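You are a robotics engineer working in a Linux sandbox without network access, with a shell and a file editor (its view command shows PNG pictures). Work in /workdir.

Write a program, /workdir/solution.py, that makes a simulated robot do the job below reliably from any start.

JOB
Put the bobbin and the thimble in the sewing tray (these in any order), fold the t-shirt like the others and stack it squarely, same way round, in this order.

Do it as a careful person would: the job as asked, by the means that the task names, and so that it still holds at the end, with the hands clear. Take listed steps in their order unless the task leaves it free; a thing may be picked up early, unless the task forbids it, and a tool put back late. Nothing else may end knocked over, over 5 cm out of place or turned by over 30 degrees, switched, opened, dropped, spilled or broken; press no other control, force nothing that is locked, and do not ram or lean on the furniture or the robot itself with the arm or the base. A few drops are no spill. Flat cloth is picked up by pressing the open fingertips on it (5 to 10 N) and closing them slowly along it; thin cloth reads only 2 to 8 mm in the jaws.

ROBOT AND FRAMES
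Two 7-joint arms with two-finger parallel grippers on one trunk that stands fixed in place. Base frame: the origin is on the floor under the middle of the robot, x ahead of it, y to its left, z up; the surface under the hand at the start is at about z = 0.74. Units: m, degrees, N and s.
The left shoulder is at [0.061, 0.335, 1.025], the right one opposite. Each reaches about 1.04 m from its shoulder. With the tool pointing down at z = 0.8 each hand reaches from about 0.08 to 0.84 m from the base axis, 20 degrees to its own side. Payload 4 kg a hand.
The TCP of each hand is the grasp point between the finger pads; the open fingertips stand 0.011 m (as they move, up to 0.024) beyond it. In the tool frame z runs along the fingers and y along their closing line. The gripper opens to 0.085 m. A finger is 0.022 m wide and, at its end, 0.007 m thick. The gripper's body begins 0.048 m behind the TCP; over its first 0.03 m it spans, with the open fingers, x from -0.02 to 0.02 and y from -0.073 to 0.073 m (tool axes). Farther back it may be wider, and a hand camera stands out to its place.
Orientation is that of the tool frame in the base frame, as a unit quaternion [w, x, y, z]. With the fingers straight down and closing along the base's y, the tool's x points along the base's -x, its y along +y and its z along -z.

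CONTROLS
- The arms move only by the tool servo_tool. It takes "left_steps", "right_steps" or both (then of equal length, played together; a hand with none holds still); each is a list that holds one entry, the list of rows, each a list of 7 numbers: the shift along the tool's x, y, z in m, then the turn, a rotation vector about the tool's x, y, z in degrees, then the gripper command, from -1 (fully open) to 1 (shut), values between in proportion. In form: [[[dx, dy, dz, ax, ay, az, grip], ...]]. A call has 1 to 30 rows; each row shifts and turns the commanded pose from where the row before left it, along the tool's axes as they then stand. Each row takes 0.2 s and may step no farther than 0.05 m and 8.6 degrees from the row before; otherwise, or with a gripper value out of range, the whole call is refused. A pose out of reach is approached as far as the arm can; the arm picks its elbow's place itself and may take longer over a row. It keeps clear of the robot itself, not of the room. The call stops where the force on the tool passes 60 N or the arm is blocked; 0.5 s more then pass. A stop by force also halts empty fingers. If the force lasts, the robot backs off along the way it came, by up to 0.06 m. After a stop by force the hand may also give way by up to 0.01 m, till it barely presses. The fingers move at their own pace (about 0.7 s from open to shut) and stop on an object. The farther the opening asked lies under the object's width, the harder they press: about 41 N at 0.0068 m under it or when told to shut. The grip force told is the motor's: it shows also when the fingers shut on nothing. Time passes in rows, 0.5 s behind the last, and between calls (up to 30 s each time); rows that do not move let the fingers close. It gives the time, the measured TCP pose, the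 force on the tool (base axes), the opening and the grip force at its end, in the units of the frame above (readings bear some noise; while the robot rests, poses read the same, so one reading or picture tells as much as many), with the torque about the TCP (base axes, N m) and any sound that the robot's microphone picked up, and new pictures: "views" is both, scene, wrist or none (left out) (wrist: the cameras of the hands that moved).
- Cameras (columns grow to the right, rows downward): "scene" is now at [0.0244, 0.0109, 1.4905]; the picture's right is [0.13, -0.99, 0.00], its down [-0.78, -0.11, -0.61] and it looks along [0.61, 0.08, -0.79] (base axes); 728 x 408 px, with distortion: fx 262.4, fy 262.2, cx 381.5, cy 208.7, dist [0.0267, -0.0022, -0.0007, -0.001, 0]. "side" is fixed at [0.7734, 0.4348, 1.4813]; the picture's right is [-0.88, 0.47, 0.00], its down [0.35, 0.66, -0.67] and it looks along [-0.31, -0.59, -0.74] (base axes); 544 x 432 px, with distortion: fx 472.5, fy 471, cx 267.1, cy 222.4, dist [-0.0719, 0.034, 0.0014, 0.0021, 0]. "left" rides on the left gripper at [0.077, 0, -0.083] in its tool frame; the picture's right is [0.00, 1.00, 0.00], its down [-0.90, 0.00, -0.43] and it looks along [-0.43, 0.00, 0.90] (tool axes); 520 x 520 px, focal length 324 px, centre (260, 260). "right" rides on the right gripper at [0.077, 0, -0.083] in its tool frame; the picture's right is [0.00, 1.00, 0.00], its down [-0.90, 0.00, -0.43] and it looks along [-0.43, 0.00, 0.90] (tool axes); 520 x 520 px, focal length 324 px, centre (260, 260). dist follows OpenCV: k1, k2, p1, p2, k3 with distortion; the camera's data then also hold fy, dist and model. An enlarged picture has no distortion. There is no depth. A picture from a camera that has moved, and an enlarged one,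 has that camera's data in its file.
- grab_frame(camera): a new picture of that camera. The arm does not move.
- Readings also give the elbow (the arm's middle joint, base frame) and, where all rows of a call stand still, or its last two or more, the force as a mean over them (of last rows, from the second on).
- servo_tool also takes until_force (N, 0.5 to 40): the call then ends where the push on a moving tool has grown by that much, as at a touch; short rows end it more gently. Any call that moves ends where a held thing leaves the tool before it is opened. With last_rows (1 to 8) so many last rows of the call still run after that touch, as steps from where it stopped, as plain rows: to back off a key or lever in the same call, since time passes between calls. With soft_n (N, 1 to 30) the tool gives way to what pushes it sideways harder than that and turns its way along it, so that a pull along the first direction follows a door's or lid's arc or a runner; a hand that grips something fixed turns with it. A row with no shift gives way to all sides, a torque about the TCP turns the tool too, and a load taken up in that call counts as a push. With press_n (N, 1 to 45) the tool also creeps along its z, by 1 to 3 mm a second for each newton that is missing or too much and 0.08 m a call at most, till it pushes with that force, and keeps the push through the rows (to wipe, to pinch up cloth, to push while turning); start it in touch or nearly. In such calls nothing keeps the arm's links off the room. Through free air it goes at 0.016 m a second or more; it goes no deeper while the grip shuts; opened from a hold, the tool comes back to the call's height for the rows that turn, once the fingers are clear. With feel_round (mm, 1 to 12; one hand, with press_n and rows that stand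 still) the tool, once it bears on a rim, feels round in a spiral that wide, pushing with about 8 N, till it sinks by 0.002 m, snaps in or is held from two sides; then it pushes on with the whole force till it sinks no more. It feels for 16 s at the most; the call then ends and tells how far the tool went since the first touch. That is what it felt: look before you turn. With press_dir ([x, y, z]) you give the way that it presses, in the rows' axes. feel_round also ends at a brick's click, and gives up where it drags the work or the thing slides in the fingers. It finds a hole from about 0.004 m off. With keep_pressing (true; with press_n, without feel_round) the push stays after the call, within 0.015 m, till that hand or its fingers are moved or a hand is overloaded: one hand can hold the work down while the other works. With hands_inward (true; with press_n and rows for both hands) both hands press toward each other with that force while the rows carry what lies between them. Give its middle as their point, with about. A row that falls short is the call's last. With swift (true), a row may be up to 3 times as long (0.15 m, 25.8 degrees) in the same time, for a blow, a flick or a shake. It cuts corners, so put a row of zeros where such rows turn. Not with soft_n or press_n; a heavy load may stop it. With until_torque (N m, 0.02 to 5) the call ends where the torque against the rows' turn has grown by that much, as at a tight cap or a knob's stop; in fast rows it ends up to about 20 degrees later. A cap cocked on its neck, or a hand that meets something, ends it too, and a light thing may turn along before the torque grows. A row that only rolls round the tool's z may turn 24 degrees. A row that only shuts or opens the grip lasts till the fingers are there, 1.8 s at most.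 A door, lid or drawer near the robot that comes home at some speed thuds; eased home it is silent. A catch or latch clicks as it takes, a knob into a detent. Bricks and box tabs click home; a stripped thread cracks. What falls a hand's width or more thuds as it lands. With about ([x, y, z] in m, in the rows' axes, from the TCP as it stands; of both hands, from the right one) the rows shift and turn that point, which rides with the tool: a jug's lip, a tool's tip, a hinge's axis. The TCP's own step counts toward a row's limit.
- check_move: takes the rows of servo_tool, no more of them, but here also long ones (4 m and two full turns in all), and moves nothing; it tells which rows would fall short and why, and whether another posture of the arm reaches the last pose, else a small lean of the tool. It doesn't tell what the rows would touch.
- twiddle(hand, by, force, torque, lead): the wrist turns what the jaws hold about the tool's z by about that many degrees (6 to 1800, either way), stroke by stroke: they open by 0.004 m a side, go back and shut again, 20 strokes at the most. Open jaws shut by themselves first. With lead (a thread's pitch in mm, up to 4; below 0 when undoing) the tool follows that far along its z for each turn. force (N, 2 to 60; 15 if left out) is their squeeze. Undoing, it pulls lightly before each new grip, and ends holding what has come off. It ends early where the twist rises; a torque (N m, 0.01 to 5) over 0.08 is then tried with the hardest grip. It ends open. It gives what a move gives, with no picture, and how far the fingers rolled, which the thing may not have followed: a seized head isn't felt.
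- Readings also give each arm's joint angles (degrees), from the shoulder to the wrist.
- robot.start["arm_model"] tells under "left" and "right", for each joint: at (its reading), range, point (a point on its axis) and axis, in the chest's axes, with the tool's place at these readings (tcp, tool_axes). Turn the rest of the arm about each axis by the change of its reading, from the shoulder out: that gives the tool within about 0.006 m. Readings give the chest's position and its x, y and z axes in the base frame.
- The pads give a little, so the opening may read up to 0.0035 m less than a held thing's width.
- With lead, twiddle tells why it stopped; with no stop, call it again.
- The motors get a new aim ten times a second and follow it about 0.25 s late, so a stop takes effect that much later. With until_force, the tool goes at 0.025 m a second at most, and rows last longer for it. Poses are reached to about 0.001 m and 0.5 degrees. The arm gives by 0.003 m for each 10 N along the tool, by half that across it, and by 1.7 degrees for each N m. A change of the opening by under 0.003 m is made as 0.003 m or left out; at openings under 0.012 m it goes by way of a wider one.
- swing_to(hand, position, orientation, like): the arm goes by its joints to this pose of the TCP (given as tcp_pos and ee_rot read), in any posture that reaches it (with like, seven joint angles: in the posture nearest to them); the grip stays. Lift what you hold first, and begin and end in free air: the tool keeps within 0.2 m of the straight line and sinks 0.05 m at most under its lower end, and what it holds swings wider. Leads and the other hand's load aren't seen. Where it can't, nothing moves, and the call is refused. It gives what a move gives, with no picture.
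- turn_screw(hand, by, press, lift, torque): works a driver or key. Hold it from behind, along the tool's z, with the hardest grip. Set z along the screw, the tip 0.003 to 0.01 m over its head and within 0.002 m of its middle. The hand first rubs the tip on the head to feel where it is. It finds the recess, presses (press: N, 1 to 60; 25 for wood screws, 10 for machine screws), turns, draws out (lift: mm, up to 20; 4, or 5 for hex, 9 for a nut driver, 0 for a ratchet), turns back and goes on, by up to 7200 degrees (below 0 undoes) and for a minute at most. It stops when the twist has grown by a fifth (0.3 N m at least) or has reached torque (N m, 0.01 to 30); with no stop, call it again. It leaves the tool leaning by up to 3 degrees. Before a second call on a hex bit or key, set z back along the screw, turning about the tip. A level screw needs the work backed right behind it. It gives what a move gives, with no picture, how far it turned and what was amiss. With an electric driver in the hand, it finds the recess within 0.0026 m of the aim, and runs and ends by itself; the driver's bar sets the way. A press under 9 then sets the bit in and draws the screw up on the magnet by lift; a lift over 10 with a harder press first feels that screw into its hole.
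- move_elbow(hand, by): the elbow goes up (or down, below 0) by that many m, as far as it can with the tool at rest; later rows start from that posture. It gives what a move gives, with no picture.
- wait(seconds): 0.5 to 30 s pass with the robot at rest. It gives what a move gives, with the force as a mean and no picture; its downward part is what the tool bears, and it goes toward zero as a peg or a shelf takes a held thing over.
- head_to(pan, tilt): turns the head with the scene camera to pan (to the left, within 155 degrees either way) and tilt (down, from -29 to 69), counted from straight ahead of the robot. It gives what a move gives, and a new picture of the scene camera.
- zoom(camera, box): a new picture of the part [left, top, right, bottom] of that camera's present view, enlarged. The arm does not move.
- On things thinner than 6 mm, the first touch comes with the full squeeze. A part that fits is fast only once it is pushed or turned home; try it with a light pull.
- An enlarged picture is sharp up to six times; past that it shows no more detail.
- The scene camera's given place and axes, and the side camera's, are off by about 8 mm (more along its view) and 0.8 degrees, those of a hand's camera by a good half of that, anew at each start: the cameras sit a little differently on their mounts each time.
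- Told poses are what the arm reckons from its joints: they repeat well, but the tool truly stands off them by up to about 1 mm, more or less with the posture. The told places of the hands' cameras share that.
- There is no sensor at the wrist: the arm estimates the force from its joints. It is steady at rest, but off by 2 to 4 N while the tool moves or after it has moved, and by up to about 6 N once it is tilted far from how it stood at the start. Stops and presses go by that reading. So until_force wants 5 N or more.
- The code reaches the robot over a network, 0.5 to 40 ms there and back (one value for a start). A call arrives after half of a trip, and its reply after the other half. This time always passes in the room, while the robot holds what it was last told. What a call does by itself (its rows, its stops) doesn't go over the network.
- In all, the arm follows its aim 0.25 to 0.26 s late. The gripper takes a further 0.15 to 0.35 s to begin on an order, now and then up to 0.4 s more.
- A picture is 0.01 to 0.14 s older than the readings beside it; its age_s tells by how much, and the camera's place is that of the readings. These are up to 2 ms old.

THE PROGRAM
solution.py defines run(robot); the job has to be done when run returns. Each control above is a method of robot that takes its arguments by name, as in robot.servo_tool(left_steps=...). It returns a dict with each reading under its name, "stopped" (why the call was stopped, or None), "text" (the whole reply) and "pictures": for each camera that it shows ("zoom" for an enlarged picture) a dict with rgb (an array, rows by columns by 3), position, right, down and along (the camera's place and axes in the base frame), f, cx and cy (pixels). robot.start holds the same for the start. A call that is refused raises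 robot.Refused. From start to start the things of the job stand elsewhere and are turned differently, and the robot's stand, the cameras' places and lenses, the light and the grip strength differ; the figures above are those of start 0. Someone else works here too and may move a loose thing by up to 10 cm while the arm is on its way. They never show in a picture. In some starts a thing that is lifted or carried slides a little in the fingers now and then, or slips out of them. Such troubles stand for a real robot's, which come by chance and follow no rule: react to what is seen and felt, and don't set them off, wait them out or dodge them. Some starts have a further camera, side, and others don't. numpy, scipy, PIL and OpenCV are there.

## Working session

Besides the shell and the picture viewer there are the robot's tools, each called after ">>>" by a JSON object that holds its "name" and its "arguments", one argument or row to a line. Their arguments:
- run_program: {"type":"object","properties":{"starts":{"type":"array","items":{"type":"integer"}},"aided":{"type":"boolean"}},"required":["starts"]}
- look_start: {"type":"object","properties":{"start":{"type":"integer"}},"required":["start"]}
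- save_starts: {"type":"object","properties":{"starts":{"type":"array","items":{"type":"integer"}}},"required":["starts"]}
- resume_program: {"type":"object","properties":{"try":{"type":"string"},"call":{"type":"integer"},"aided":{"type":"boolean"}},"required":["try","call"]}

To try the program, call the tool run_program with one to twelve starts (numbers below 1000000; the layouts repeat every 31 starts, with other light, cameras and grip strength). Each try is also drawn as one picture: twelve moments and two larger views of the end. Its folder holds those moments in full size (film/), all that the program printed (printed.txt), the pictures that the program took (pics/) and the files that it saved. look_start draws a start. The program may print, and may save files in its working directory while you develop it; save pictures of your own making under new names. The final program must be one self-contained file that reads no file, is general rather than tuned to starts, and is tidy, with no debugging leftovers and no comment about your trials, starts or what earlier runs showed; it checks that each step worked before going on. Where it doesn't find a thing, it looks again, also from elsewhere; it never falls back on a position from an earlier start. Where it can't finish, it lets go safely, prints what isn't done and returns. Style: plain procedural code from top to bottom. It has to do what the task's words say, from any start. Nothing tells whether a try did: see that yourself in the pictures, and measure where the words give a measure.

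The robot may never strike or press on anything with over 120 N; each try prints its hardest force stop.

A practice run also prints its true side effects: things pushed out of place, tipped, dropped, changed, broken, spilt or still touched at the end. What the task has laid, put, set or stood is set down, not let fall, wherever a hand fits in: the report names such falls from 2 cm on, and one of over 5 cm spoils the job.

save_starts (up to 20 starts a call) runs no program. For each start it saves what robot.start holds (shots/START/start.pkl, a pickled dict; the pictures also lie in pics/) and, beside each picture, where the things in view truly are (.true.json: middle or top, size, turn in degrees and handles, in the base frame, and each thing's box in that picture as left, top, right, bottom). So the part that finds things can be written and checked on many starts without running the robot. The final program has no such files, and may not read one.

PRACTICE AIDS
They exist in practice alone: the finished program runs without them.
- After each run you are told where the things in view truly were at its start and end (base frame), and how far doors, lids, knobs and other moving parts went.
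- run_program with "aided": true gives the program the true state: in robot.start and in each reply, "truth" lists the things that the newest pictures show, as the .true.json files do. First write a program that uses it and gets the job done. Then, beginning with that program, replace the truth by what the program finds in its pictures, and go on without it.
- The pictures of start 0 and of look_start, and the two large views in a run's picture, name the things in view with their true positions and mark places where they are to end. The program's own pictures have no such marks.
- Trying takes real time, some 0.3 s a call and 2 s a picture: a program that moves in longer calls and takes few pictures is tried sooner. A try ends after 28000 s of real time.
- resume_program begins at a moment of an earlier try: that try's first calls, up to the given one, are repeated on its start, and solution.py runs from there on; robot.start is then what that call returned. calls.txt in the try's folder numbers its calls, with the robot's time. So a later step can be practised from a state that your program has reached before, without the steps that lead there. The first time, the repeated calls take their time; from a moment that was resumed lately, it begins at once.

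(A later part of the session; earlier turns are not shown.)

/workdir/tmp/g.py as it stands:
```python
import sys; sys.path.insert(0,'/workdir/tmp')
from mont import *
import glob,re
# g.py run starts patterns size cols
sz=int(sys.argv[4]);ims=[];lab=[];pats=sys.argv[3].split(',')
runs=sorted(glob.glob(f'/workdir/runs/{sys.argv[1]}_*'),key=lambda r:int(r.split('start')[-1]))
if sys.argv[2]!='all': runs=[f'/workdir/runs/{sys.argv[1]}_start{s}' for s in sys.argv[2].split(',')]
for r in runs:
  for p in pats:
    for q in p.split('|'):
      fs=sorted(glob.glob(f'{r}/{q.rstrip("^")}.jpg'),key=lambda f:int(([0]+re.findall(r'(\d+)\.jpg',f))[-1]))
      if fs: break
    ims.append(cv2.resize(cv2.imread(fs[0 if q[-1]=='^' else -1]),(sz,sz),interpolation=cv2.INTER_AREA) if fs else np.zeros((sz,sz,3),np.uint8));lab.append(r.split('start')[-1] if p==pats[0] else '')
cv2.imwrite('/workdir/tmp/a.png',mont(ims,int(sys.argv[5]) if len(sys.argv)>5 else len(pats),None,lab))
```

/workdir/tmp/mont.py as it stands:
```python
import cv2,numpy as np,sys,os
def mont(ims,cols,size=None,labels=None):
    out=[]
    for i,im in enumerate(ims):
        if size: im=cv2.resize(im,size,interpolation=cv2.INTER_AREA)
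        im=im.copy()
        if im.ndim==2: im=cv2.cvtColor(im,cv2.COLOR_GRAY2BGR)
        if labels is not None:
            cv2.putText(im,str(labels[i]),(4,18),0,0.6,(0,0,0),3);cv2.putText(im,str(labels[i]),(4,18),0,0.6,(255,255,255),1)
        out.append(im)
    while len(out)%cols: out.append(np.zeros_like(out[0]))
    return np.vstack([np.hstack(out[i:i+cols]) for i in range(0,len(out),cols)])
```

>>> {"name": "run_program", "arguments": {
  "starts": [806,807,810,811,813,815,816,837,838,841,842,847],
  "aided": true
}}

```text
start 806: the program ran to its end; ended at 566 s after 226 calls; force stops 0; side effects: none; picture: runs/079_start806/film.png
truly, at the start (base frame, m): bobbin middle [0.543, -0.034, 0.759], turned -164.0 degrees; tee tray top [0.632, 0.14, 0.744], turned 0.0 degrees; thimble middle [0.504, 0.032, 0.751], turned 64.0 degrees; baby t-shirt middle [0.728, -0.117, 0.763], its own corners (two of the hem, then the upper outer ends) [[0.775, -0.174, 0.775], [0.625, -0.151, 0.742], [0.73, -0.02, 0.741], [0.797, -0.16, 0.767]], the middle of its top edge [0.786, -0.173, 0.742], 25% lying open; reel divider middle [0.517, 0.29, 0.771], turned 0.0 degrees; end cheek middle [0.555, 0.275, 0.771], turned 0.0 degrees; reel divider middle [0.593, 0.29, 0.771], turned 0.0 degrees; reel divider middle [0.631, 0.29, 0.771], turned 0.0 degrees; upright holder middle [0.612, 0.29, 0.747], turned 0.0 degrees; end cheek middle [0.669, 0.275, 0.771], turned 0.0 degrees; sewing tray middle [0.632, 0.14, 0.754], turned 0.0 degrees; reel divider middle [0.707, 0.29, 0.771], turned 0.0 degrees; guide bar middle [0.486, 0.475, 0.764], turned -180.0 degrees; rod knob middle [0.518, 0.475, 0.759], turned -180.0 degrees; rod holder middle [0.517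, 0.475, 0.752], turned -90.0 degrees; reel rod middle [0.55, 0.478, 0.764], turned -180.0 degrees
truly, at the end (base frame, m): bobbin middle [0.607, 0.141, 0.763], turned -119.0 degrees; tee tray top [0.632, 0.14, 0.744], turned 0.0 degrees; thimble middle [0.661, 0.141, 0.755], turned 95.0 degrees; baby t-shirt middle [0.734, -0.328, 0.793], its own corners (two of the hem, then the upper outer ends) [[0.821, -0.287, 0.782], [0.809, -0.377, 0.789], [0.729, -0.314, 0.8], [0.736, -0.355, 0.785]], the middle of its top edge [0.817, -0.329, 0.782], 29% lying open; guide bar middle [0.486, 0.475, 0.764], turned -180.0 degrees; rod knob middle [0.518, 0.475, 0.759], turned -180.0 degrees; rod holder middle [0.517, 0.475, 0.752], turned -90.0 degrees; reel rod middle [0.55, 0.478, 0.764], turned -180.0 degrees; reel divider middle [0.517, 0.29, 0.771], turned 0.0 degrees; end cheek middle [0.555, 0.275, 0.771], turned 0.0 degrees; reel divider middle [0.593, 0.29, 0.771], turned 0.0 degrees; reel divider middle [0.631, 0.29, 0.771], turned 0.0 degrees; upright holder middle [0.612, 0.29, 0.747], turned 0.0 degrees; dispenser board middle [0.681, 0.475, 0.75], turned -90.0 degrees; end cheek middle [0.669, 0.275, 0.771], turned 0.0 degrees; folded baby t-shirt middle [0.737, -0.322, 0.77], turned -83.0 degrees

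start 807: the program ran to its end; ended at 562 s after 206 calls; force stops 0; side effects: none; picture: runs/079_start807/film.png
truly, at the start (base frame, m): bobbin middle [0.41, -0.063, 0.759], turned 29.0 degrees; tee tray top [0.532, 0.14, 0.744], turned 0.0 degrees; thimble middle [0.453, -0.006, 0.751], turned -49.0 degrees; baby t-shirt middle [0.579, -0.047, 0.763], its own corners (two of the hem, then the upper outer ends) [[0.636, -0.095, 0.775], [0.484, -0.1, 0.742], [0.563, 0.049, 0.741], [0.655, -0.077, 0.767]], the middle of its top edge [0.647, -0.091, 0.742], 25% lying open; folded baby t-shirt middle [0.507, -0.346, 0.77], turned -66.0 degrees; folded baby t-shirt middle [0.513, -0.334, 0.75], turned -69.0 degrees; sewing tray middle [0.532, 0.14, 0.754], turned 0.0 degrees; reel divider middle [0.531, 0.29, 0.771], turned 0.0 degrees; reel divider middle [0.493, 0.29, 0.771], turned 0.0 degrees; end cheek middle [0.569, 0.275, 0.771], turned 0.0 degrees; end cheek middle [0.455, 0.275, 0.771], turned 0.0 degrees; reel divider middle [0.607, 0.29, 0.771], turned 0.0 degrees; reel divider middle [0.417, 0.29, 0.771], turned 0.0 degrees; upright holder middle [0.512, 0.29, 0.747], turned 0.0 degrees; dispenser board middle [0.581, 0.475, 0.75], turned -90.0 degrees; rod knob middle [0.417, 0.475, 0.759], turned -180.0 degrees
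truly, at the end (base frame, m): bobbin middle [0.507, 0.14, 0.763], turned 74.0 degrees; tee tray top [0.532, 0.14, 0.744], turned 0.0 degrees; thimble middle [0.561, 0.139, 0.755], turned -4.0 degrees; baby t-shirt middle [0.493, -0.354, 0.792], its own corners (two of the hem, then the upper outer ends) [[0.555, -0.295, 0.783], [0.564, -0.38, 0.784], [0.48, -0.341, 0.79], [0.511, -0.384, 0.789]], the middle of its top edge [0.58, -0.324, 0.784], 30% lying open; guide bar middle [0.385, 0.475, 0.764], turned -180.0 degrees; rod knob middle [0.417, 0.475, 0.759], turned -180.0 degrees; reel rod middle [0.449, 0.478, 0.764], turned -180.0 degrees; folded baby t-shirt middle [0.508, -0.346, 0.77], turned -66.0 degrees; rod holder middle [0.417, 0.475, 0.752], turned -90.0 degrees; folded baby t-shirt middle [0.513, -0.334, 0.75], turned -69.0 degrees; reel divider middle [0.417, 0.29, 0.771], turned 0.0 degrees; end cheek middle [0.455, 0.275, 0.771], turned 0.0 degrees; reel divider middle [0.493, 0.29, 0.771], turned 0.0 degrees; reel divider middle [0.531, 0.29, 0.771], turned 0.0 degrees; dispenser board middle [0.581, 0.475, 0.75], turned -90.0 degrees; upright holder middle [0.512, 0.29, 0.747], turned 0.0 degrees

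start 810: the program ran to its end; ended at 531 s after 210 calls; force stops 0; side effects: none; picture: runs/079_start810/film.png
truly, at the start (base frame, m): bobbin middle [0.612, -0.089, 0.759], turned -114.0 degrees; tee tray top [0.632, 0.09, 0.744], turned 0.0 degrees; thimble middle [0.523, 0.012, 0.751], turned -98.0 degrees; baby t-shirt middle [0.703, -0.172, 0.763], its own corners (two of the hem, then the upper outer ends) [[0.744, -0.234, 0.775], [0.597, -0.196, 0.742], [0.714, -0.076, 0.741], [0.767, -0.222, 0.767]], the middle of its top edge [0.755, -0.234, 0.742], 25% lying open; reel divider middle [0.517, 0.24, 0.771], turned 0.0 degrees; end cheek middle [0.555, 0.225, 0.771], turned 0.0 degrees; folded baby t-shirt middle [0.609, -0.388, 0.77], turned -112.0 degrees; reel divider middle [0.593, 0.24, 0.771], turned 0.0 degrees; folded baby t-shirt middle [0.617, -0.392, 0.75], turned -114.0 degrees; sewing tray middle [0.632, 0.09, 0.754], turned 0.0 degrees; reel divider middle [0.631, 0.24, 0.771], turned 0.0 degrees; upright holder middle [0.612, 0.24, 0.747], turned 0.0 degrees; end cheek middle [0.669, 0.225, 0.771], turned 0.0 degrees; reel divider middle [0.707, 0.24, 0.771], turned 0.0 degrees; guide bar middle [0.486, 0.425, 0.764], turned -180.0 degrees; rod knob middle [0.517, 0.425, 0.759], turned -180.0 degrees
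truly, at the end (base frame, m): bobbin middle [0.608, 0.09, 0.763], turned -144.0 degrees; tee tray top [0.632, 0.09, 0.744], turned 0.0 degrees; thimble middle [0.661, 0.09, 0.755], turned -69.0 degrees; baby t-shirt middle [0.602, -0.39, 0.793], its own corners (two of the hem, then the upper outer ends) [[0.715, -0.366, 0.785], [0.659, -0.484, 0.784], [0.603, -0.362, 0.794], [0.592, -0.408, 0.785]], the middle of its top edge [0.679, -0.424, 0.786], 29% lying open; guide bar middle [0.486, 0.425, 0.764], turned -180.0 degrees; rod knob middle [0.517, 0.425, 0.759], turned -180.0 degrees; reel rod middle [0.55, 0.428, 0.764], turned -180.0 degrees; rod holder middle [0.517, 0.425, 0.752], turned -90.0 degrees; folded baby t-shirt middle [0.609, -0.388, 0.77], turned -112.0 degrees; reel divider middle [0.517, 0.24, 0.771], turned 0.0 degrees; folded baby t-shirt middle [0.617, -0.392, 0.75], turned -114.0 degrees; end cheek middle [0.555, 0.225, 0.771], turned 0.0 degrees; reel divider middle [0.593, 0.24, 0.771], turned 0.0 degrees; dispenser board middle [0.681, 0.425, 0.75], turned -90.0 degrees; reel divider middle [0.631, 0.24, 0.771], turned 0.0 degrees; upright holder middle [0.612, 0.24, 0.747], turned 0.0 degrees

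start 811: the program ran to its end; ended at 592 s after 228 calls; force stops 0; side effects: none; picture: runs/079_start811/film.png
truly, at the start (base frame, m): bobbin middle [0.389, -0.159, 0.759], turned -26.0 degrees; tee tray top [0.482, 0.09, 0.744], turned 0.0 degrees; thimble middle [0.386, -0.308, 0.751], turned -72.0 degrees; baby t-shirt middle [0.574, -0.179, 0.763], its own corners (two of the hem, then the upper outer ends) [[0.645, -0.2, 0.775], [0.508, -0.265, 0.742], [0.521, -0.097, 0.741], [0.656, -0.176, 0.767]], the middle of its top edge [0.654, -0.192, 0.742], 25% lying open; folded baby t-shirt middle [0.602, -0.376, 0.77], turned -87.0 degrees; folded baby t-shirt middle [0.611, -0.371, 0.75], turned -89.0 degrees; sewing tray middle [0.482, 0.09, 0.754], turned 0.0 degrees; end cheek middle [0.519, 0.225, 0.771], turned 0.0 degrees; reel divider middle [0.557, 0.24, 0.771], turned 0.0 degrees; reel divider middle [0.481, 0.24, 0.771], turned 0.0 degrees; reel divider middle [0.443, 0.24, 0.771], turned 0.0 degrees; end cheek middle [0.405, 0.225, 0.771], turned 0.0 degrees; upright holder middle [0.462, 0.24, 0.747], turned 0.0 degrees; reel divider middle [0.367, 0.24, 0.771], turned 0.0 degrees
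truly, at the end (base frame, m): bobbin middle [0.458, 0.091, 0.763], turned -58.0 degrees; tee tray top [0.482, 0.093, 0.744], turned -1.0 degrees; thimble middle [0.511, 0.092, 0.755], turned -88.0 degrees; baby t-shirt middle [0.598, -0.379, 0.792], its own corners (two of the hem, then the upper outer ends) [[0.671, -0.285, 0.77], [0.662, -0.457, 0.744], [0.598, -0.36, 0.796], [0.602, -0.398, 0.786]], the middle of its top edge [0.676, -0.381, 0.781], 33% lying open; reel rod middle [0.4, 0.428, 0.764], turned -180.0 degrees; guide bar middle [0.336, 0.425, 0.764], turned -180.0 degrees; rod knob middle [0.367, 0.425, 0.759], turned -180.0 degrees; rod holder middle [0.367, 0.425, 0.752], turned -90.0 degrees; dispenser board middle [0.531, 0.425, 0.75], turned -90.0 degrees; reel divider middle [0.367, 0.24, 0.771], turned 0.0 degrees; reel divider middle [0.443, 0.24, 0.771], turned 0.0 degrees; end cheek middle [0.405, 0.225, 0.771], turned 0.0 degrees; reel divider middle [0.481, 0.24, 0.771], turned 0.0 degrees; folded baby t-shirt middle [0.602, -0.376, 0.77], turned -87.0 degrees; upright holder middle [0.462, 0.24, 0.747], turned 0.0 degrees; end cheek middle [0.519, 0.225, 0.771], turned 0.0 degrees

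start 813: the program ran to its end; ended at 529 s after 206 calls; force stops 0; side effects: none; picture: runs/079_start813/film.png
truly, at the start (base frame, m): bobbin middle [0.435, -0.225, 0.759], turned 47.0 degrees; tee tray top [0.582, 0.09, 0.744], turned 0.0 degrees; thimble middle [0.41, -0.076, 0.751], turned -172.0 degrees; baby t-shirt middle [0.593, -0.136, 0.763], its own corners (two of the hem, then the upper outer ends) [[0.627, -0.202, 0.775], [0.485, -0.148, 0.742], [0.614, -0.041, 0.741], [0.652, -0.193, 0.767]], the middle of its top edge [0.638, -0.203, 0.742], 25% lying open; sewing tray middle [0.582, 0.09, 0.754], turned 0.0 degrees; end cheek middle [0.505, 0.225, 0.771], turned 0.0 degrees; reel divider middle [0.543, 0.24, 0.771], turned 0.0 degrees; reel divider middle [0.581, 0.24, 0.771], turned 0.0 degrees; reel divider middle [0.467, 0.24, 0.771], turned 0.0 degrees; end cheek middle [0.619, 0.225, 0.771], turned 0.0 degrees; upright holder middle [0.562, 0.24, 0.747], turned 0.0 degrees; reel divider middle [0.657, 0.24, 0.771], turned 0.0 degrees; folded baby t-shirt middle [0.556, -0.402, 0.77], turned -75.0 degrees; folded baby t-shirt middle [0.564, -0.391, 0.75], turned -77.0 degrees; rod knob middle [0.467, 0.425, 0.759], turned -180.0 degrees; guide bar middle [0.436, 0.425, 0.764], turned -180.0 degrees
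truly, at the end (base frame, m): bobbin middle [0.556, 0.09, 0.763], turned 1.0 degrees; tee tray top [0.582, 0.09, 0.744], turned 0.0 degrees; thimble middle [0.609, 0.089, 0.755], turned -128.0 degrees; baby t-shirt middle [0.54, -0.396, 0.794], its own corners (two of the hem, then the upper outer ends) [[0.618, -0.353, 0.786], [0.627, -0.435, 0.789], [0.524, -0.389, 0.794], [0.556, -0.403, 0.787]], the middle of its top edge [0.622, -0.38, 0.789], 27% lying open; guide bar middle [0.436, 0.425, 0.764], turned -180.0 degrees; rod knob middle [0.467, 0.425, 0.759], turned -180.0 degrees; reel rod middle [0.5, 0.428, 0.764], turned -180.0 degrees; rod holder middle [0.467, 0.425, 0.752], turned -90.0 degrees; folded baby t-shirt middle [0.556, -0.402, 0.77], turned -74.0 degrees; folded baby t-shirt middle [0.564, -0.391, 0.75], turned -77.0 degrees; reel divider middle [0.467, 0.24, 0.771], turned 0.0 degrees; end cheek middle [0.505, 0.225, 0.771], turned 0.0 degrees; reel divider middle [0.543, 0.24, 0.771], turned 0.0 degrees; dispenser board middle [0.631, 0.425, 0.75], turned -90.0 degrees; reel divider middle [0.581, 0.24, 0.771], turned 0.0 degrees; upright holder middle [0.562, 0.24, 0.747], turned 0.0 degrees

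start 815: the program ran to its end; ended at 506 s after 208 calls; force stops 0; side effects: none; picture: runs/079_start815/film.png
truly, at the start (base frame, m): bobbin middle [0.456, 0.015, 0.759], turned -32.0 degrees; tee tray top [0.582, 0.14, 0.744], turned 0.0 degrees; thimble middle [0.544, -0.222, 0.751], turned -56.0 degrees; baby t-shirt middle [0.693, -0.075, 0.763], its own corners (two of the hem, then the upper outer ends) [[0.737, -0.134, 0.775], [0.589, -0.104, 0.742], [0.699, 0.022, 0.741], [0.76, -0.121, 0.767]], the middle of its top edge [0.749, -0.133, 0.742], 25% lying open; end cheek middle [0.505, 0.275, 0.771], turned 0.0 degrees; reel divider middle [0.543, 0.29, 0.771], turned 0.0 degrees; reel divider middle [0.467, 0.29, 0.771], turned 0.0 degrees; reel divider middle [0.581, 0.29, 0.771], turned 0.0 degrees; sewing tray middle [0.582, 0.14, 0.754], turned 0.0 degrees; end cheek middle [0.619, 0.275, 0.771], turned 0.0 degrees; upright holder middle [0.562, 0.29, 0.747], turned 0.0 degrees; reel divider middle [0.657, 0.29, 0.771], turned 0.0 degrees; rod knob middle [0.467, 0.475, 0.759], turned -180.0 degrees; guide bar middle [0.435, 0.475, 0.764], turned -180.0 degrees; rod holder middle [0.467, 0.475, 0.752], turned -90.0 degrees; reel rod middle [0.499, 0.478, 0.764], turned -180.0 degrees
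truly, at the end (base frame, m): bobbin middle [0.557, 0.14, 0.763], turned -21.0 degrees; tee tray top [0.582, 0.14, 0.744], turned 0.0 degrees; thimble middle [0.609, 0.14, 0.755], turned -71.0 degrees; baby t-shirt middle [0.592, -0.391, 0.793], its own corners (two of the hem, then the upper outer ends) [[0.676, -0.362, 0.789], [0.662, -0.428, 0.786], [0.582, -0.389, 0.801], [0.624, -0.388, 0.791]], the middle of its top edge [0.682, -0.378, 0.787], 26% lying open; guide bar middle [0.435, 0.475, 0.764], turned -180.0 degrees; rod knob middle [0.467, 0.475, 0.759], turned -180.0 degrees; reel rod middle [0.499, 0.478, 0.764], turned -180.0 degrees; rod holder middle [0.467, 0.475, 0.752], turned -90.0 degrees; reel divider middle [0.467, 0.29, 0.771], turned 0.0 degrees; end cheek middle [0.505, 0.275, 0.771], turned 0.0 degrees; folded baby t-shirt middle [0.617, -0.396, 0.77], turned -88.0 degrees; reel divider middle [0.543, 0.29, 0.771], turned 0.0 degrees; folded baby t-shirt middle [0.625, -0.393, 0.75], turned -91.0 degrees; reel divider middle [0.581, 0.29, 0.771], turned 0.0 degrees; upright holder middle [0.562, 0.29, 0.747], turned 0.0 degrees; dispenser board middle [0.631, 0.475, 0.75], turned -90.0 degrees

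start 816: the program ran to its end; ended at 557 s after 235 calls; force stops 0; side effects: none; picture: runs/079_start816/film.png
truly, at the start (base frame, m): bobbin middle [0.403, -0.148, 0.759], turned 141.0 degrees; tee tray top [0.528, -0.16, 0.744], turned 96.0 degrees; thimble middle [0.466, -0.418, 0.751], turned 80.0 degrees; baby t-shirt middle [0.596, -0.386, 0.763], its own corners (two of the hem, then the upper outer ends) [[0.665, -0.413, 0.775], [0.522, -0.465, 0.742], [0.551, -0.299, 0.741], [0.678, -0.391, 0.767]], the middle of its top edge [0.674, -0.407, 0.742], 25% lying open; reel divider middle [0.467, 0.04, 0.771], turned 0.0 degrees; end cheek middle [0.505, 0.025, 0.771], turned 0.0 degrees; reel divider middle [0.543, 0.04, 0.771], turned 0.0 degrees; reel divider middle [0.581, 0.04, 0.771], turned 0.0 degrees; upright holder middle [0.562, 0.04, 0.747], turned 0.0 degrees; sewing tray middle [0.528, -0.16, 0.754], turned 96.0 degrees; end cheek middle [0.619, 0.025, 0.771], turned 0.0 degrees; guide bar middle [0.436, 0.225, 0.764], turned -180.0 degrees; rod knob middle [0.468, 0.225, 0.759], turned -180.0 degrees; rod holder middle [0.467, 0.225, 0.752], turned -90.0 degrees; reel divider middle [0.657, 0.04, 0.771], turned 0.0 degrees; reel rod middle [0.5, 0.228, 0.764], turned -180.0 degrees
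truly, at the end (base frame, m): bobbin middle [0.525, -0.135, 0.763], turned 57.0 degrees; tee tray top [0.528, -0.16, 0.744], turned 96.0 degrees; thimble middle [0.532, -0.188, 0.755], turned 12.0 degrees; baby t-shirt middle [0.645, -0.601, 0.794], its own corners (two of the hem, then the upper outer ends) [[0.699, -0.523, 0.781], [0.728, -0.594, 0.782], [0.628, -0.597, 0.794], [0.658, -0.62, 0.788]], the middle of its top edge [0.72, -0.567, 0.784], 29% lying open; reel rod middle [0.5, 0.228, 0.764], turned -180.0 degrees; guide bar middle [0.436, 0.225, 0.764], turned -180.0 degrees; rod knob middle [0.468, 0.225, 0.759], turned -180.0 degrees; rod holder middle [0.467, 0.225, 0.752], turned -90.0 degrees; folded baby t-shirt middle [0.652, -0.606, 0.77], turned -56.0 degrees; folded baby t-shirt middle [0.655, -0.599, 0.75], turned -58.0 degrees; sewing tray middle [0.528, -0.16, 0.754], turned 96.0 degrees; dispenser board middle [0.631, 0.225, 0.75], turned -90.0 degrees

start 837: the program ran to its end; ended at 447 s after 190 calls; force stops 0; side effects: none; picture: runs/079_start837/film.png
truly, at the start (base frame, m): bobbin middle [0.543, -0.034, 0.759], turned -164.0 degrees; tee tray top [0.632, 0.14, 0.744], turned 0.0 degrees; thimble middle [0.504, 0.032, 0.751], turned 64.0 degrees; baby t-shirt middle [0.728, -0.117, 0.763], its own corners (two of the hem, then the upper outer ends) [[0.775, -0.174, 0.775], [0.625, -0.151, 0.742], [0.73, -0.019, 0.741], [0.797, -0.16, 0.767]], the middle of its top edge [0.786, -0.172, 0.742], 25% lying open; reel divider middle [0.517, 0.29, 0.771], turned 0.0 degrees; end cheek middle [0.555, 0.275, 0.771], turned 0.0 degrees; reel divider middle [0.593, 0.29, 0.771], turned 0.0 degrees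; sewing tray middle [0.632, 0.14, 0.754], turned 0.0 degrees; reel divider middle [0.631, 0.29, 0.771], turned 0.0 degrees; upright holder middle [0.612, 0.29, 0.747], turned 0.0 degrees; end cheek middle [0.669, 0.275, 0.771], turned 0.0 degrees; folded baby t-shirt middle [0.737, -0.322, 0.77], turned -83.0 degrees; folded baby t-shirt middle [0.747, -0.314, 0.75], turned -86.0 degrees; reel divider middle [0.707, 0.29, 0.771], turned 0.0 degrees; guide bar middle [0.485, 0.475, 0.764], turned -180.0 degrees
truly, at the end (base frame, m): bobbin middle [0.605, 0.139, 0.763], turned -135.0 degrees; tee tray top [0.632, 0.14, 0.744], turned 0.0 degrees; thimble middle [0.658, 0.138, 0.755], turned 95.0 degrees; baby t-shirt middle [0.721, -0.322, 0.793], its own corners (two of the hem, then the upper outer ends) [[0.782, -0.292, 0.782], [0.802, -0.361, 0.788], [0.718, -0.304, 0.798], [0.729, -0.357, 0.789]], the middle of its top edge [0.808, -0.318, 0.79], 28% lying open; guide bar middle [0.485, 0.475, 0.764], turned -180.0 degrees; rod knob middle [0.517, 0.475, 0.759], turned -180.0 degrees; rod holder middle [0.517, 0.475, 0.752], turned -90.0 degrees; reel rod middle [0.549, 0.478, 0.764], turned -180.0 degrees; reel divider middle [0.517, 0.29, 0.771], turned 0.0 degrees; end cheek middle [0.555, 0.275, 0.771], turned 0.0 degrees; reel divider middle [0.593, 0.29, 0.771], turned 0.0 degrees; reel divider middle [0.631, 0.29, 0.771], turned 0.0 degrees; upright holder middle [0.612, 0.29, 0.747], turned 0.0 degrees; dispenser board middle [0.681, 0.475, 0.75], turned -90.0 degrees; end cheek middle [0.669, 0.275, 0.771], turned 0.0 degrees; folded baby t-shirt middle [0.737, -0.322, 0.77], turned -83.0 degrees

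start 838: the program ran to its end; ended at 515 s after 208 calls; force stops 0; side effects: none; picture: runs/079_start838/film.png
truly, at the start (base frame, m): bobbin middle [0.41, -0.063, 0.759], turned 29.0 degrees; tee tray top [0.532, 0.14, 0.744], turned 0.0 degrees; thimble middle [0.453, -0.006, 0.751], turned -49.0 degrees; baby t-shirt middle [0.579, -0.047, 0.763], its own corners (two of the hem, then the upper outer ends) [[0.636, -0.095, 0.775], [0.484, -0.1, 0.742], [0.563, 0.049, 0.741], [0.655, -0.077, 0.767]], the middle of its top edge [0.647, -0.091, 0.742], 25% lying open; sewing tray middle [0.532, 0.14, 0.754], turned 0.0 degrees; end cheek middle [0.455, 0.275, 0.771], turned 0.0 degrees; reel divider middle [0.417, 0.29, 0.771], turned 0.0 degrees; reel divider middle [0.493, 0.29, 0.771], turned 0.0 degrees; reel divider middle [0.531, 0.29, 0.771], turned 0.0 degrees; end cheek middle [0.569, 0.275, 0.771], turned 0.0 degrees; folded baby t-shirt middle [0.507, -0.346, 0.77], turned -66.0 degrees; upright holder middle [0.512, 0.29, 0.747], turned 0.0 degrees; folded baby t-shirt middle [0.513, -0.334, 0.75], turned -69.0 degrees; reel divider middle [0.607, 0.29, 0.771], turned 0.0 degrees
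truly, at the end (base frame, m): bobbin middle [0.507, 0.141, 0.763], turned 74.0 degrees; tee tray top [0.532, 0.14, 0.744], turned 0.0 degrees; thimble middle [0.562, 0.14, 0.755], turned -4.0 degrees; baby t-shirt middle [0.489, -0.354, 0.792], its own corners (two of the hem, then the upper outer ends) [[0.556, -0.263, 0.79], [0.572, -0.365, 0.79], [0.484, -0.337, 0.794], [0.488, -0.363, 0.786]], the middle of its top edge [0.569, -0.321, 0.787], 29% lying open; guide bar middle [0.385, 0.475, 0.764], turned -180.0 degrees; rod knob middle [0.417, 0.475, 0.759], turned -180.0 degrees; reel rod middle [0.449, 0.478, 0.764], turned -180.0 degrees; folded baby t-shirt middle [0.508, -0.346, 0.77], turned -66.0 degrees; rod holder middle [0.417, 0.475, 0.752], turned -90.0 degrees; folded baby t-shirt middle [0.513, -0.334, 0.75], turned -69.0 degrees; reel divider middle [0.417, 0.29, 0.771], turned 0.0 degrees; end cheek middle [0.455, 0.275, 0.771], turned 0.0 degrees; reel divider middle [0.493, 0.29, 0.771], turned 0.0 degrees; reel divider middle [0.531, 0.29, 0.771], turned 0.0 degrees; dispenser board middle [0.581, 0.475, 0.75], turned -90.0 degrees; upright holder middle [0.512, 0.29, 0.747], turned 0.0 degrees

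start 841: the program ran to its end; ended at 524 s after 210 calls; force stops 0; side effects: none; picture: runs/079_start841/film.png
truly, at the start (base frame, m): bobbin middle [0.612, -0.089, 0.759], turned -114.0 degrees; tee tray top [0.632, 0.09, 0.744], turned 0.0 degrees; thimble middle [0.523, 0.012, 0.751], turned -98.0 degrees; baby t-shirt middle [0.703, -0.172, 0.763], its own corners (two of the hem, then the upper outer ends) [[0.744, -0.234, 0.775], [0.597, -0.196, 0.742], [0.714, -0.076, 0.741], [0.767, -0.222, 0.767]], the middle of its top edge [0.755, -0.234, 0.742], 25% lying open; reel divider middle [0.517, 0.24, 0.771], turned 0.0 degrees; end cheek middle [0.555, 0.225, 0.771], turned 0.0 degrees; folded baby t-shirt middle [0.609, -0.388, 0.77], turned -112.0 degrees; reel divider middle [0.593, 0.24, 0.771], turned 0.0 degrees; sewing tray middle [0.632, 0.09, 0.754], turned 0.0 degrees; folded baby t-shirt middle [0.617, -0.392, 0.75], turned -114.0 degrees; reel divider middle [0.631, 0.24, 0.771], turned 0.0 degrees; upright holder middle [0.612, 0.24, 0.747], turned 0.0 degrees; end cheek middle [0.669, 0.225, 0.771], turned 0.0 degrees; reel divider middle [0.707, 0.24, 0.771], turned 0.0 degrees; guide bar middle [0.486, 0.425, 0.764], turned -180.0 degrees; rod knob middle [0.517, 0.425, 0.759], turned -180.0 degrees
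truly, at the end (base frame, m): bobbin middle [0.607, 0.089, 0.763], turned -143.0 degrees; tee tray top [0.632, 0.09, 0.744], turned 0.0 degrees; thimble middle [0.661, 0.089, 0.755], turned -69.0 degrees; baby t-shirt middle [0.597, -0.381, 0.792], its own corners (two of the hem, then the upper outer ends) [[0.692, -0.379, 0.782], [0.647, -0.457, 0.787], [0.603, -0.367, 0.797], [0.593, -0.415, 0.794]], the middle of its top edge [0.679, -0.408, 0.796], 29% lying open; guide bar middle [0.486, 0.425, 0.764], turned -180.0 degrees; rod knob middle [0.517, 0.425, 0.759], turned -180.0 degrees; reel rod middle [0.55, 0.428, 0.764], turned -180.0 degrees; rod holder middle [0.517, 0.425, 0.752], turned -90.0 degrees; folded baby t-shirt middle [0.609, -0.388, 0.77], turned -112.0 degrees; reel divider middle [0.517, 0.24, 0.771], turned 0.0 degrees; folded baby t-shirt middle [0.617, -0.392, 0.75], turned -114.0 degrees; end cheek middle [0.555, 0.225, 0.771], turned 0.0 degrees; reel divider middle [0.593, 0.24, 0.771], turned 0.0 degrees; dispenser board middle [0.681, 0.425, 0.75], turned -90.0 degrees; reel divider middle [0.631, 0.24, 0.771], turned 0.0 degrees; upright holder middle [0.612, 0.24, 0.747], turned 0.0 degrees

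start 842: the program ran to its end; ended at 560 s after 213 calls; force stops 0; side effects: none; picture: runs/079_start842/film.png
truly, at the start (base frame, m): bobbin middle [0.389, -0.159, 0.759], turned -26.0 degrees; tee tray top [0.482, 0.09, 0.744], turned 0.0 degrees; thimble middle [0.386, -0.308, 0.751], turned -72.0 degrees; baby t-shirt middle [0.574, -0.179, 0.763], its own corners (two of the hem, then the upper outer ends) [[0.645, -0.2, 0.775], [0.508, -0.265, 0.742], [0.521, -0.097, 0.741], [0.656, -0.176, 0.767]], the middle of its top edge [0.654, -0.192, 0.742], 25% lying open; sewing tray middle [0.482, 0.09, 0.754], turned 0.0 degrees; folded baby t-shirt middle [0.602, -0.376, 0.77], turned -87.0 degrees; end cheek middle [0.519, 0.225, 0.771], turned 0.0 degrees; folded baby t-shirt middle [0.611, -0.371, 0.75], turned -89.0 degrees; reel divider middle [0.557, 0.24, 0.771], turned 0.0 degrees; reel divider middle [0.481, 0.24, 0.771], turned 0.0 degrees; reel divider middle [0.443, 0.24, 0.771], turned 0.0 degrees; end cheek middle [0.405, 0.225, 0.771], turned 0.0 degrees; upright holder middle [0.462, 0.24, 0.747], turned 0.0 degrees; reel divider middle [0.367, 0.24, 0.771], turned 0.0 degrees
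truly, at the end (base frame, m): bobbin middle [0.456, 0.091, 0.763], turned -57.0 degrees; tee tray top [0.482, 0.09, 0.744], turned 0.0 degrees; thimble middle [0.507, 0.091, 0.755], turned -72.0 degrees; baby t-shirt middle [0.603, -0.367, 0.792], its own corners (two of the hem, then the upper outer ends) [[0.654, -0.289, 0.766], [0.678, -0.444, 0.781], [0.625, -0.34, 0.795], [0.622, -0.372, 0.801]], the middle of its top edge [0.695, -0.368, 0.776], 32% lying open; reel rod middle [0.4, 0.428, 0.764], turned -180.0 degrees; guide bar middle [0.336, 0.425, 0.764], turned -180.0 degrees; rod knob middle [0.367, 0.425, 0.759], turned -180.0 degrees; rod holder middle [0.367, 0.425, 0.752], turned -90.0 degrees; dispenser board middle [0.531, 0.425, 0.75], turned -90.0 degrees; reel divider middle [0.367, 0.24, 0.771], turned 0.0 degrees; reel divider middle [0.443, 0.24, 0.771], turned 0.0 degrees; end cheek middle [0.405, 0.225, 0.771], turned 0.0 degrees; reel divider middle [0.481, 0.24, 0.771], turned 0.0 degrees; folded baby t-shirt middle [0.602, -0.376, 0.77], turned -87.0 degrees; upright holder middle [0.462, 0.24, 0.747], turned 0.0 degrees; end cheek middle [0.519, 0.225, 0.771], turned 0.0 degrees

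start 847: the program ran to its end; ended at 565 s after 223 calls; force stops 0; side effects: none; picture: runs/079_start847/film.png
truly, at the start (base frame, m): bobbin middle [0.403, -0.148, 0.759], turned 141.0 degrees; tee tray top [0.528, -0.16, 0.744], turned 96.0 degrees; thimble middle [0.466, -0.418, 0.751], turned 80.0 degrees; baby t-shirt middle [0.596, -0.386, 0.763], its own corners (two of the hem, then the upper outer ends) [[0.665, -0.414, 0.775], [0.522, -0.465, 0.742], [0.551, -0.299, 0.741], [0.678, -0.391, 0.767]], the middle of its top edge [0.674, -0.407, 0.742], 25% lying open; reel divider middle [0.467, 0.04, 0.771], turned 0.0 degrees; end cheek middle [0.505, 0.025, 0.771], turned 0.0 degrees; reel divider middle [0.543, 0.04, 0.771], turned 0.0 degrees; reel divider middle [0.581, 0.04, 0.771], turned 0.0 degrees; upright holder middle [0.562, 0.04, 0.747], turned 0.0 degrees; sewing tray middle [0.528, -0.16, 0.754], turned 96.0 degrees; folded baby t-shirt middle [0.65, -0.601, 0.77], turned -56.0 degrees; end cheek middle [0.619, 0.025, 0.771], turned 0.0 degrees; guide bar middle [0.436, 0.225, 0.764], turned -180.0 degrees; folded baby t-shirt middle [0.653, -0.594, 0.75], turned -59.0 degrees; rod knob middle [0.468, 0.225, 0.759], turned -180.0 degrees; rod holder middle [0.467, 0.225, 0.752], turned -90.0 degrees
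truly, at the end (base frame, m): bobbin middle [0.526, -0.133, 0.763], turned -167.0 degrees; tee tray top [0.528, -0.16, 0.744], turned 96.0 degrees; thimble middle [0.531, -0.187, 0.755], turned 11.0 degrees; baby t-shirt middle [0.651, -0.602, 0.795], its own corners (two of the hem, then the upper outer ends) [[0.695, -0.514, 0.782], [0.751, -0.636, 0.789], [0.632, -0.59, 0.799], [0.677, -0.628, 0.785]], the middle of its top edge [0.729, -0.565, 0.782], 28% lying open; reel rod middle [0.5, 0.228, 0.764], turned -180.0 degrees; guide bar middle [0.436, 0.225, 0.764], turned -180.0 degrees; rod knob middle [0.468, 0.225, 0.759], turned -180.0 degrees; rod holder middle [0.467, 0.225, 0.752], turned -90.0 degrees; folded baby t-shirt middle [0.65, -0.602, 0.77], turned -56.0 degrees; folded baby t-shirt middle [0.653, -0.595, 0.75], turned -59.0 degrees; sewing tray middle [0.528, -0.16, 0.754], turned 96.0 degrees; dispenser board middle [0.631, 0.225, 0.75], turned -90.0 degrees
```

```bash
cd /workdir; for s in 806 807 810 811 816 847 837 838 841 842 813 815; do echo "== $s $(awk '$2=="corn"{$1="";$2="";printf "%s",$0} $2=="beyond"{printf " b%s:%.0f",$3,$4*1000} $2=="route"&&($3=="hem"||$3=="tuck"||$3=="slide"){printf " [%s %.0f]",$3,$4} $2=="STOP"||$2=="GIVEUP"||/Error/{printf " <%s>", substr($0,1,60)}' runs/078_start$s/log.txt)"; done; python3 tmp/g.py 078 806,807,810,811,816,847,837,838,841,842,813,815 'bundle_*,end,tucked' 250 6
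```

```text
== 806 
== 807 
== 810 
== 811 
== 816 
== 847 
== 837 
== 838 
== 841 
== 842 
== 813 
== 815 awk: fatal: cannot open file `runs/078_start806/log.txt' for reading: No such file or directory
awk: fatal: cannot open file `runs/078_start807/log.txt' for reading: No such file or directory
awk: fatal: cannot open file `runs/078_start810/log.txt' for reading: No such file or directory
awk: fatal: cannot open file `runs/078_start811/log.txt' for reading: No such file or directory
awk: fatal: cannot open file `runs/078_start816/log.txt' for reading: No such file or directory
awk: fatal: cannot open file `runs/078_start847/log.txt' for reading: No such file or directory
awk: fatal: cannot open file `runs/078_start837/log.txt' for reading: No such file or directory
awk: fatal: cannot open file `runs/078_start838/log.txt' for reading: No such file or directory
awk: fatal: cannot open file `runs/078_start841/log.txt' for reading: No such file or directory
awk: fatal: cannot open file `runs/078_start842/log.txt' for reading: No such file or directory
awk: fatal: cannot open file `runs/078_start813/log.txt' for reading: No such file or directory
awk: fatal: cannot open file `runs/078_start815/log.txt' for reading: No such file or directory
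```

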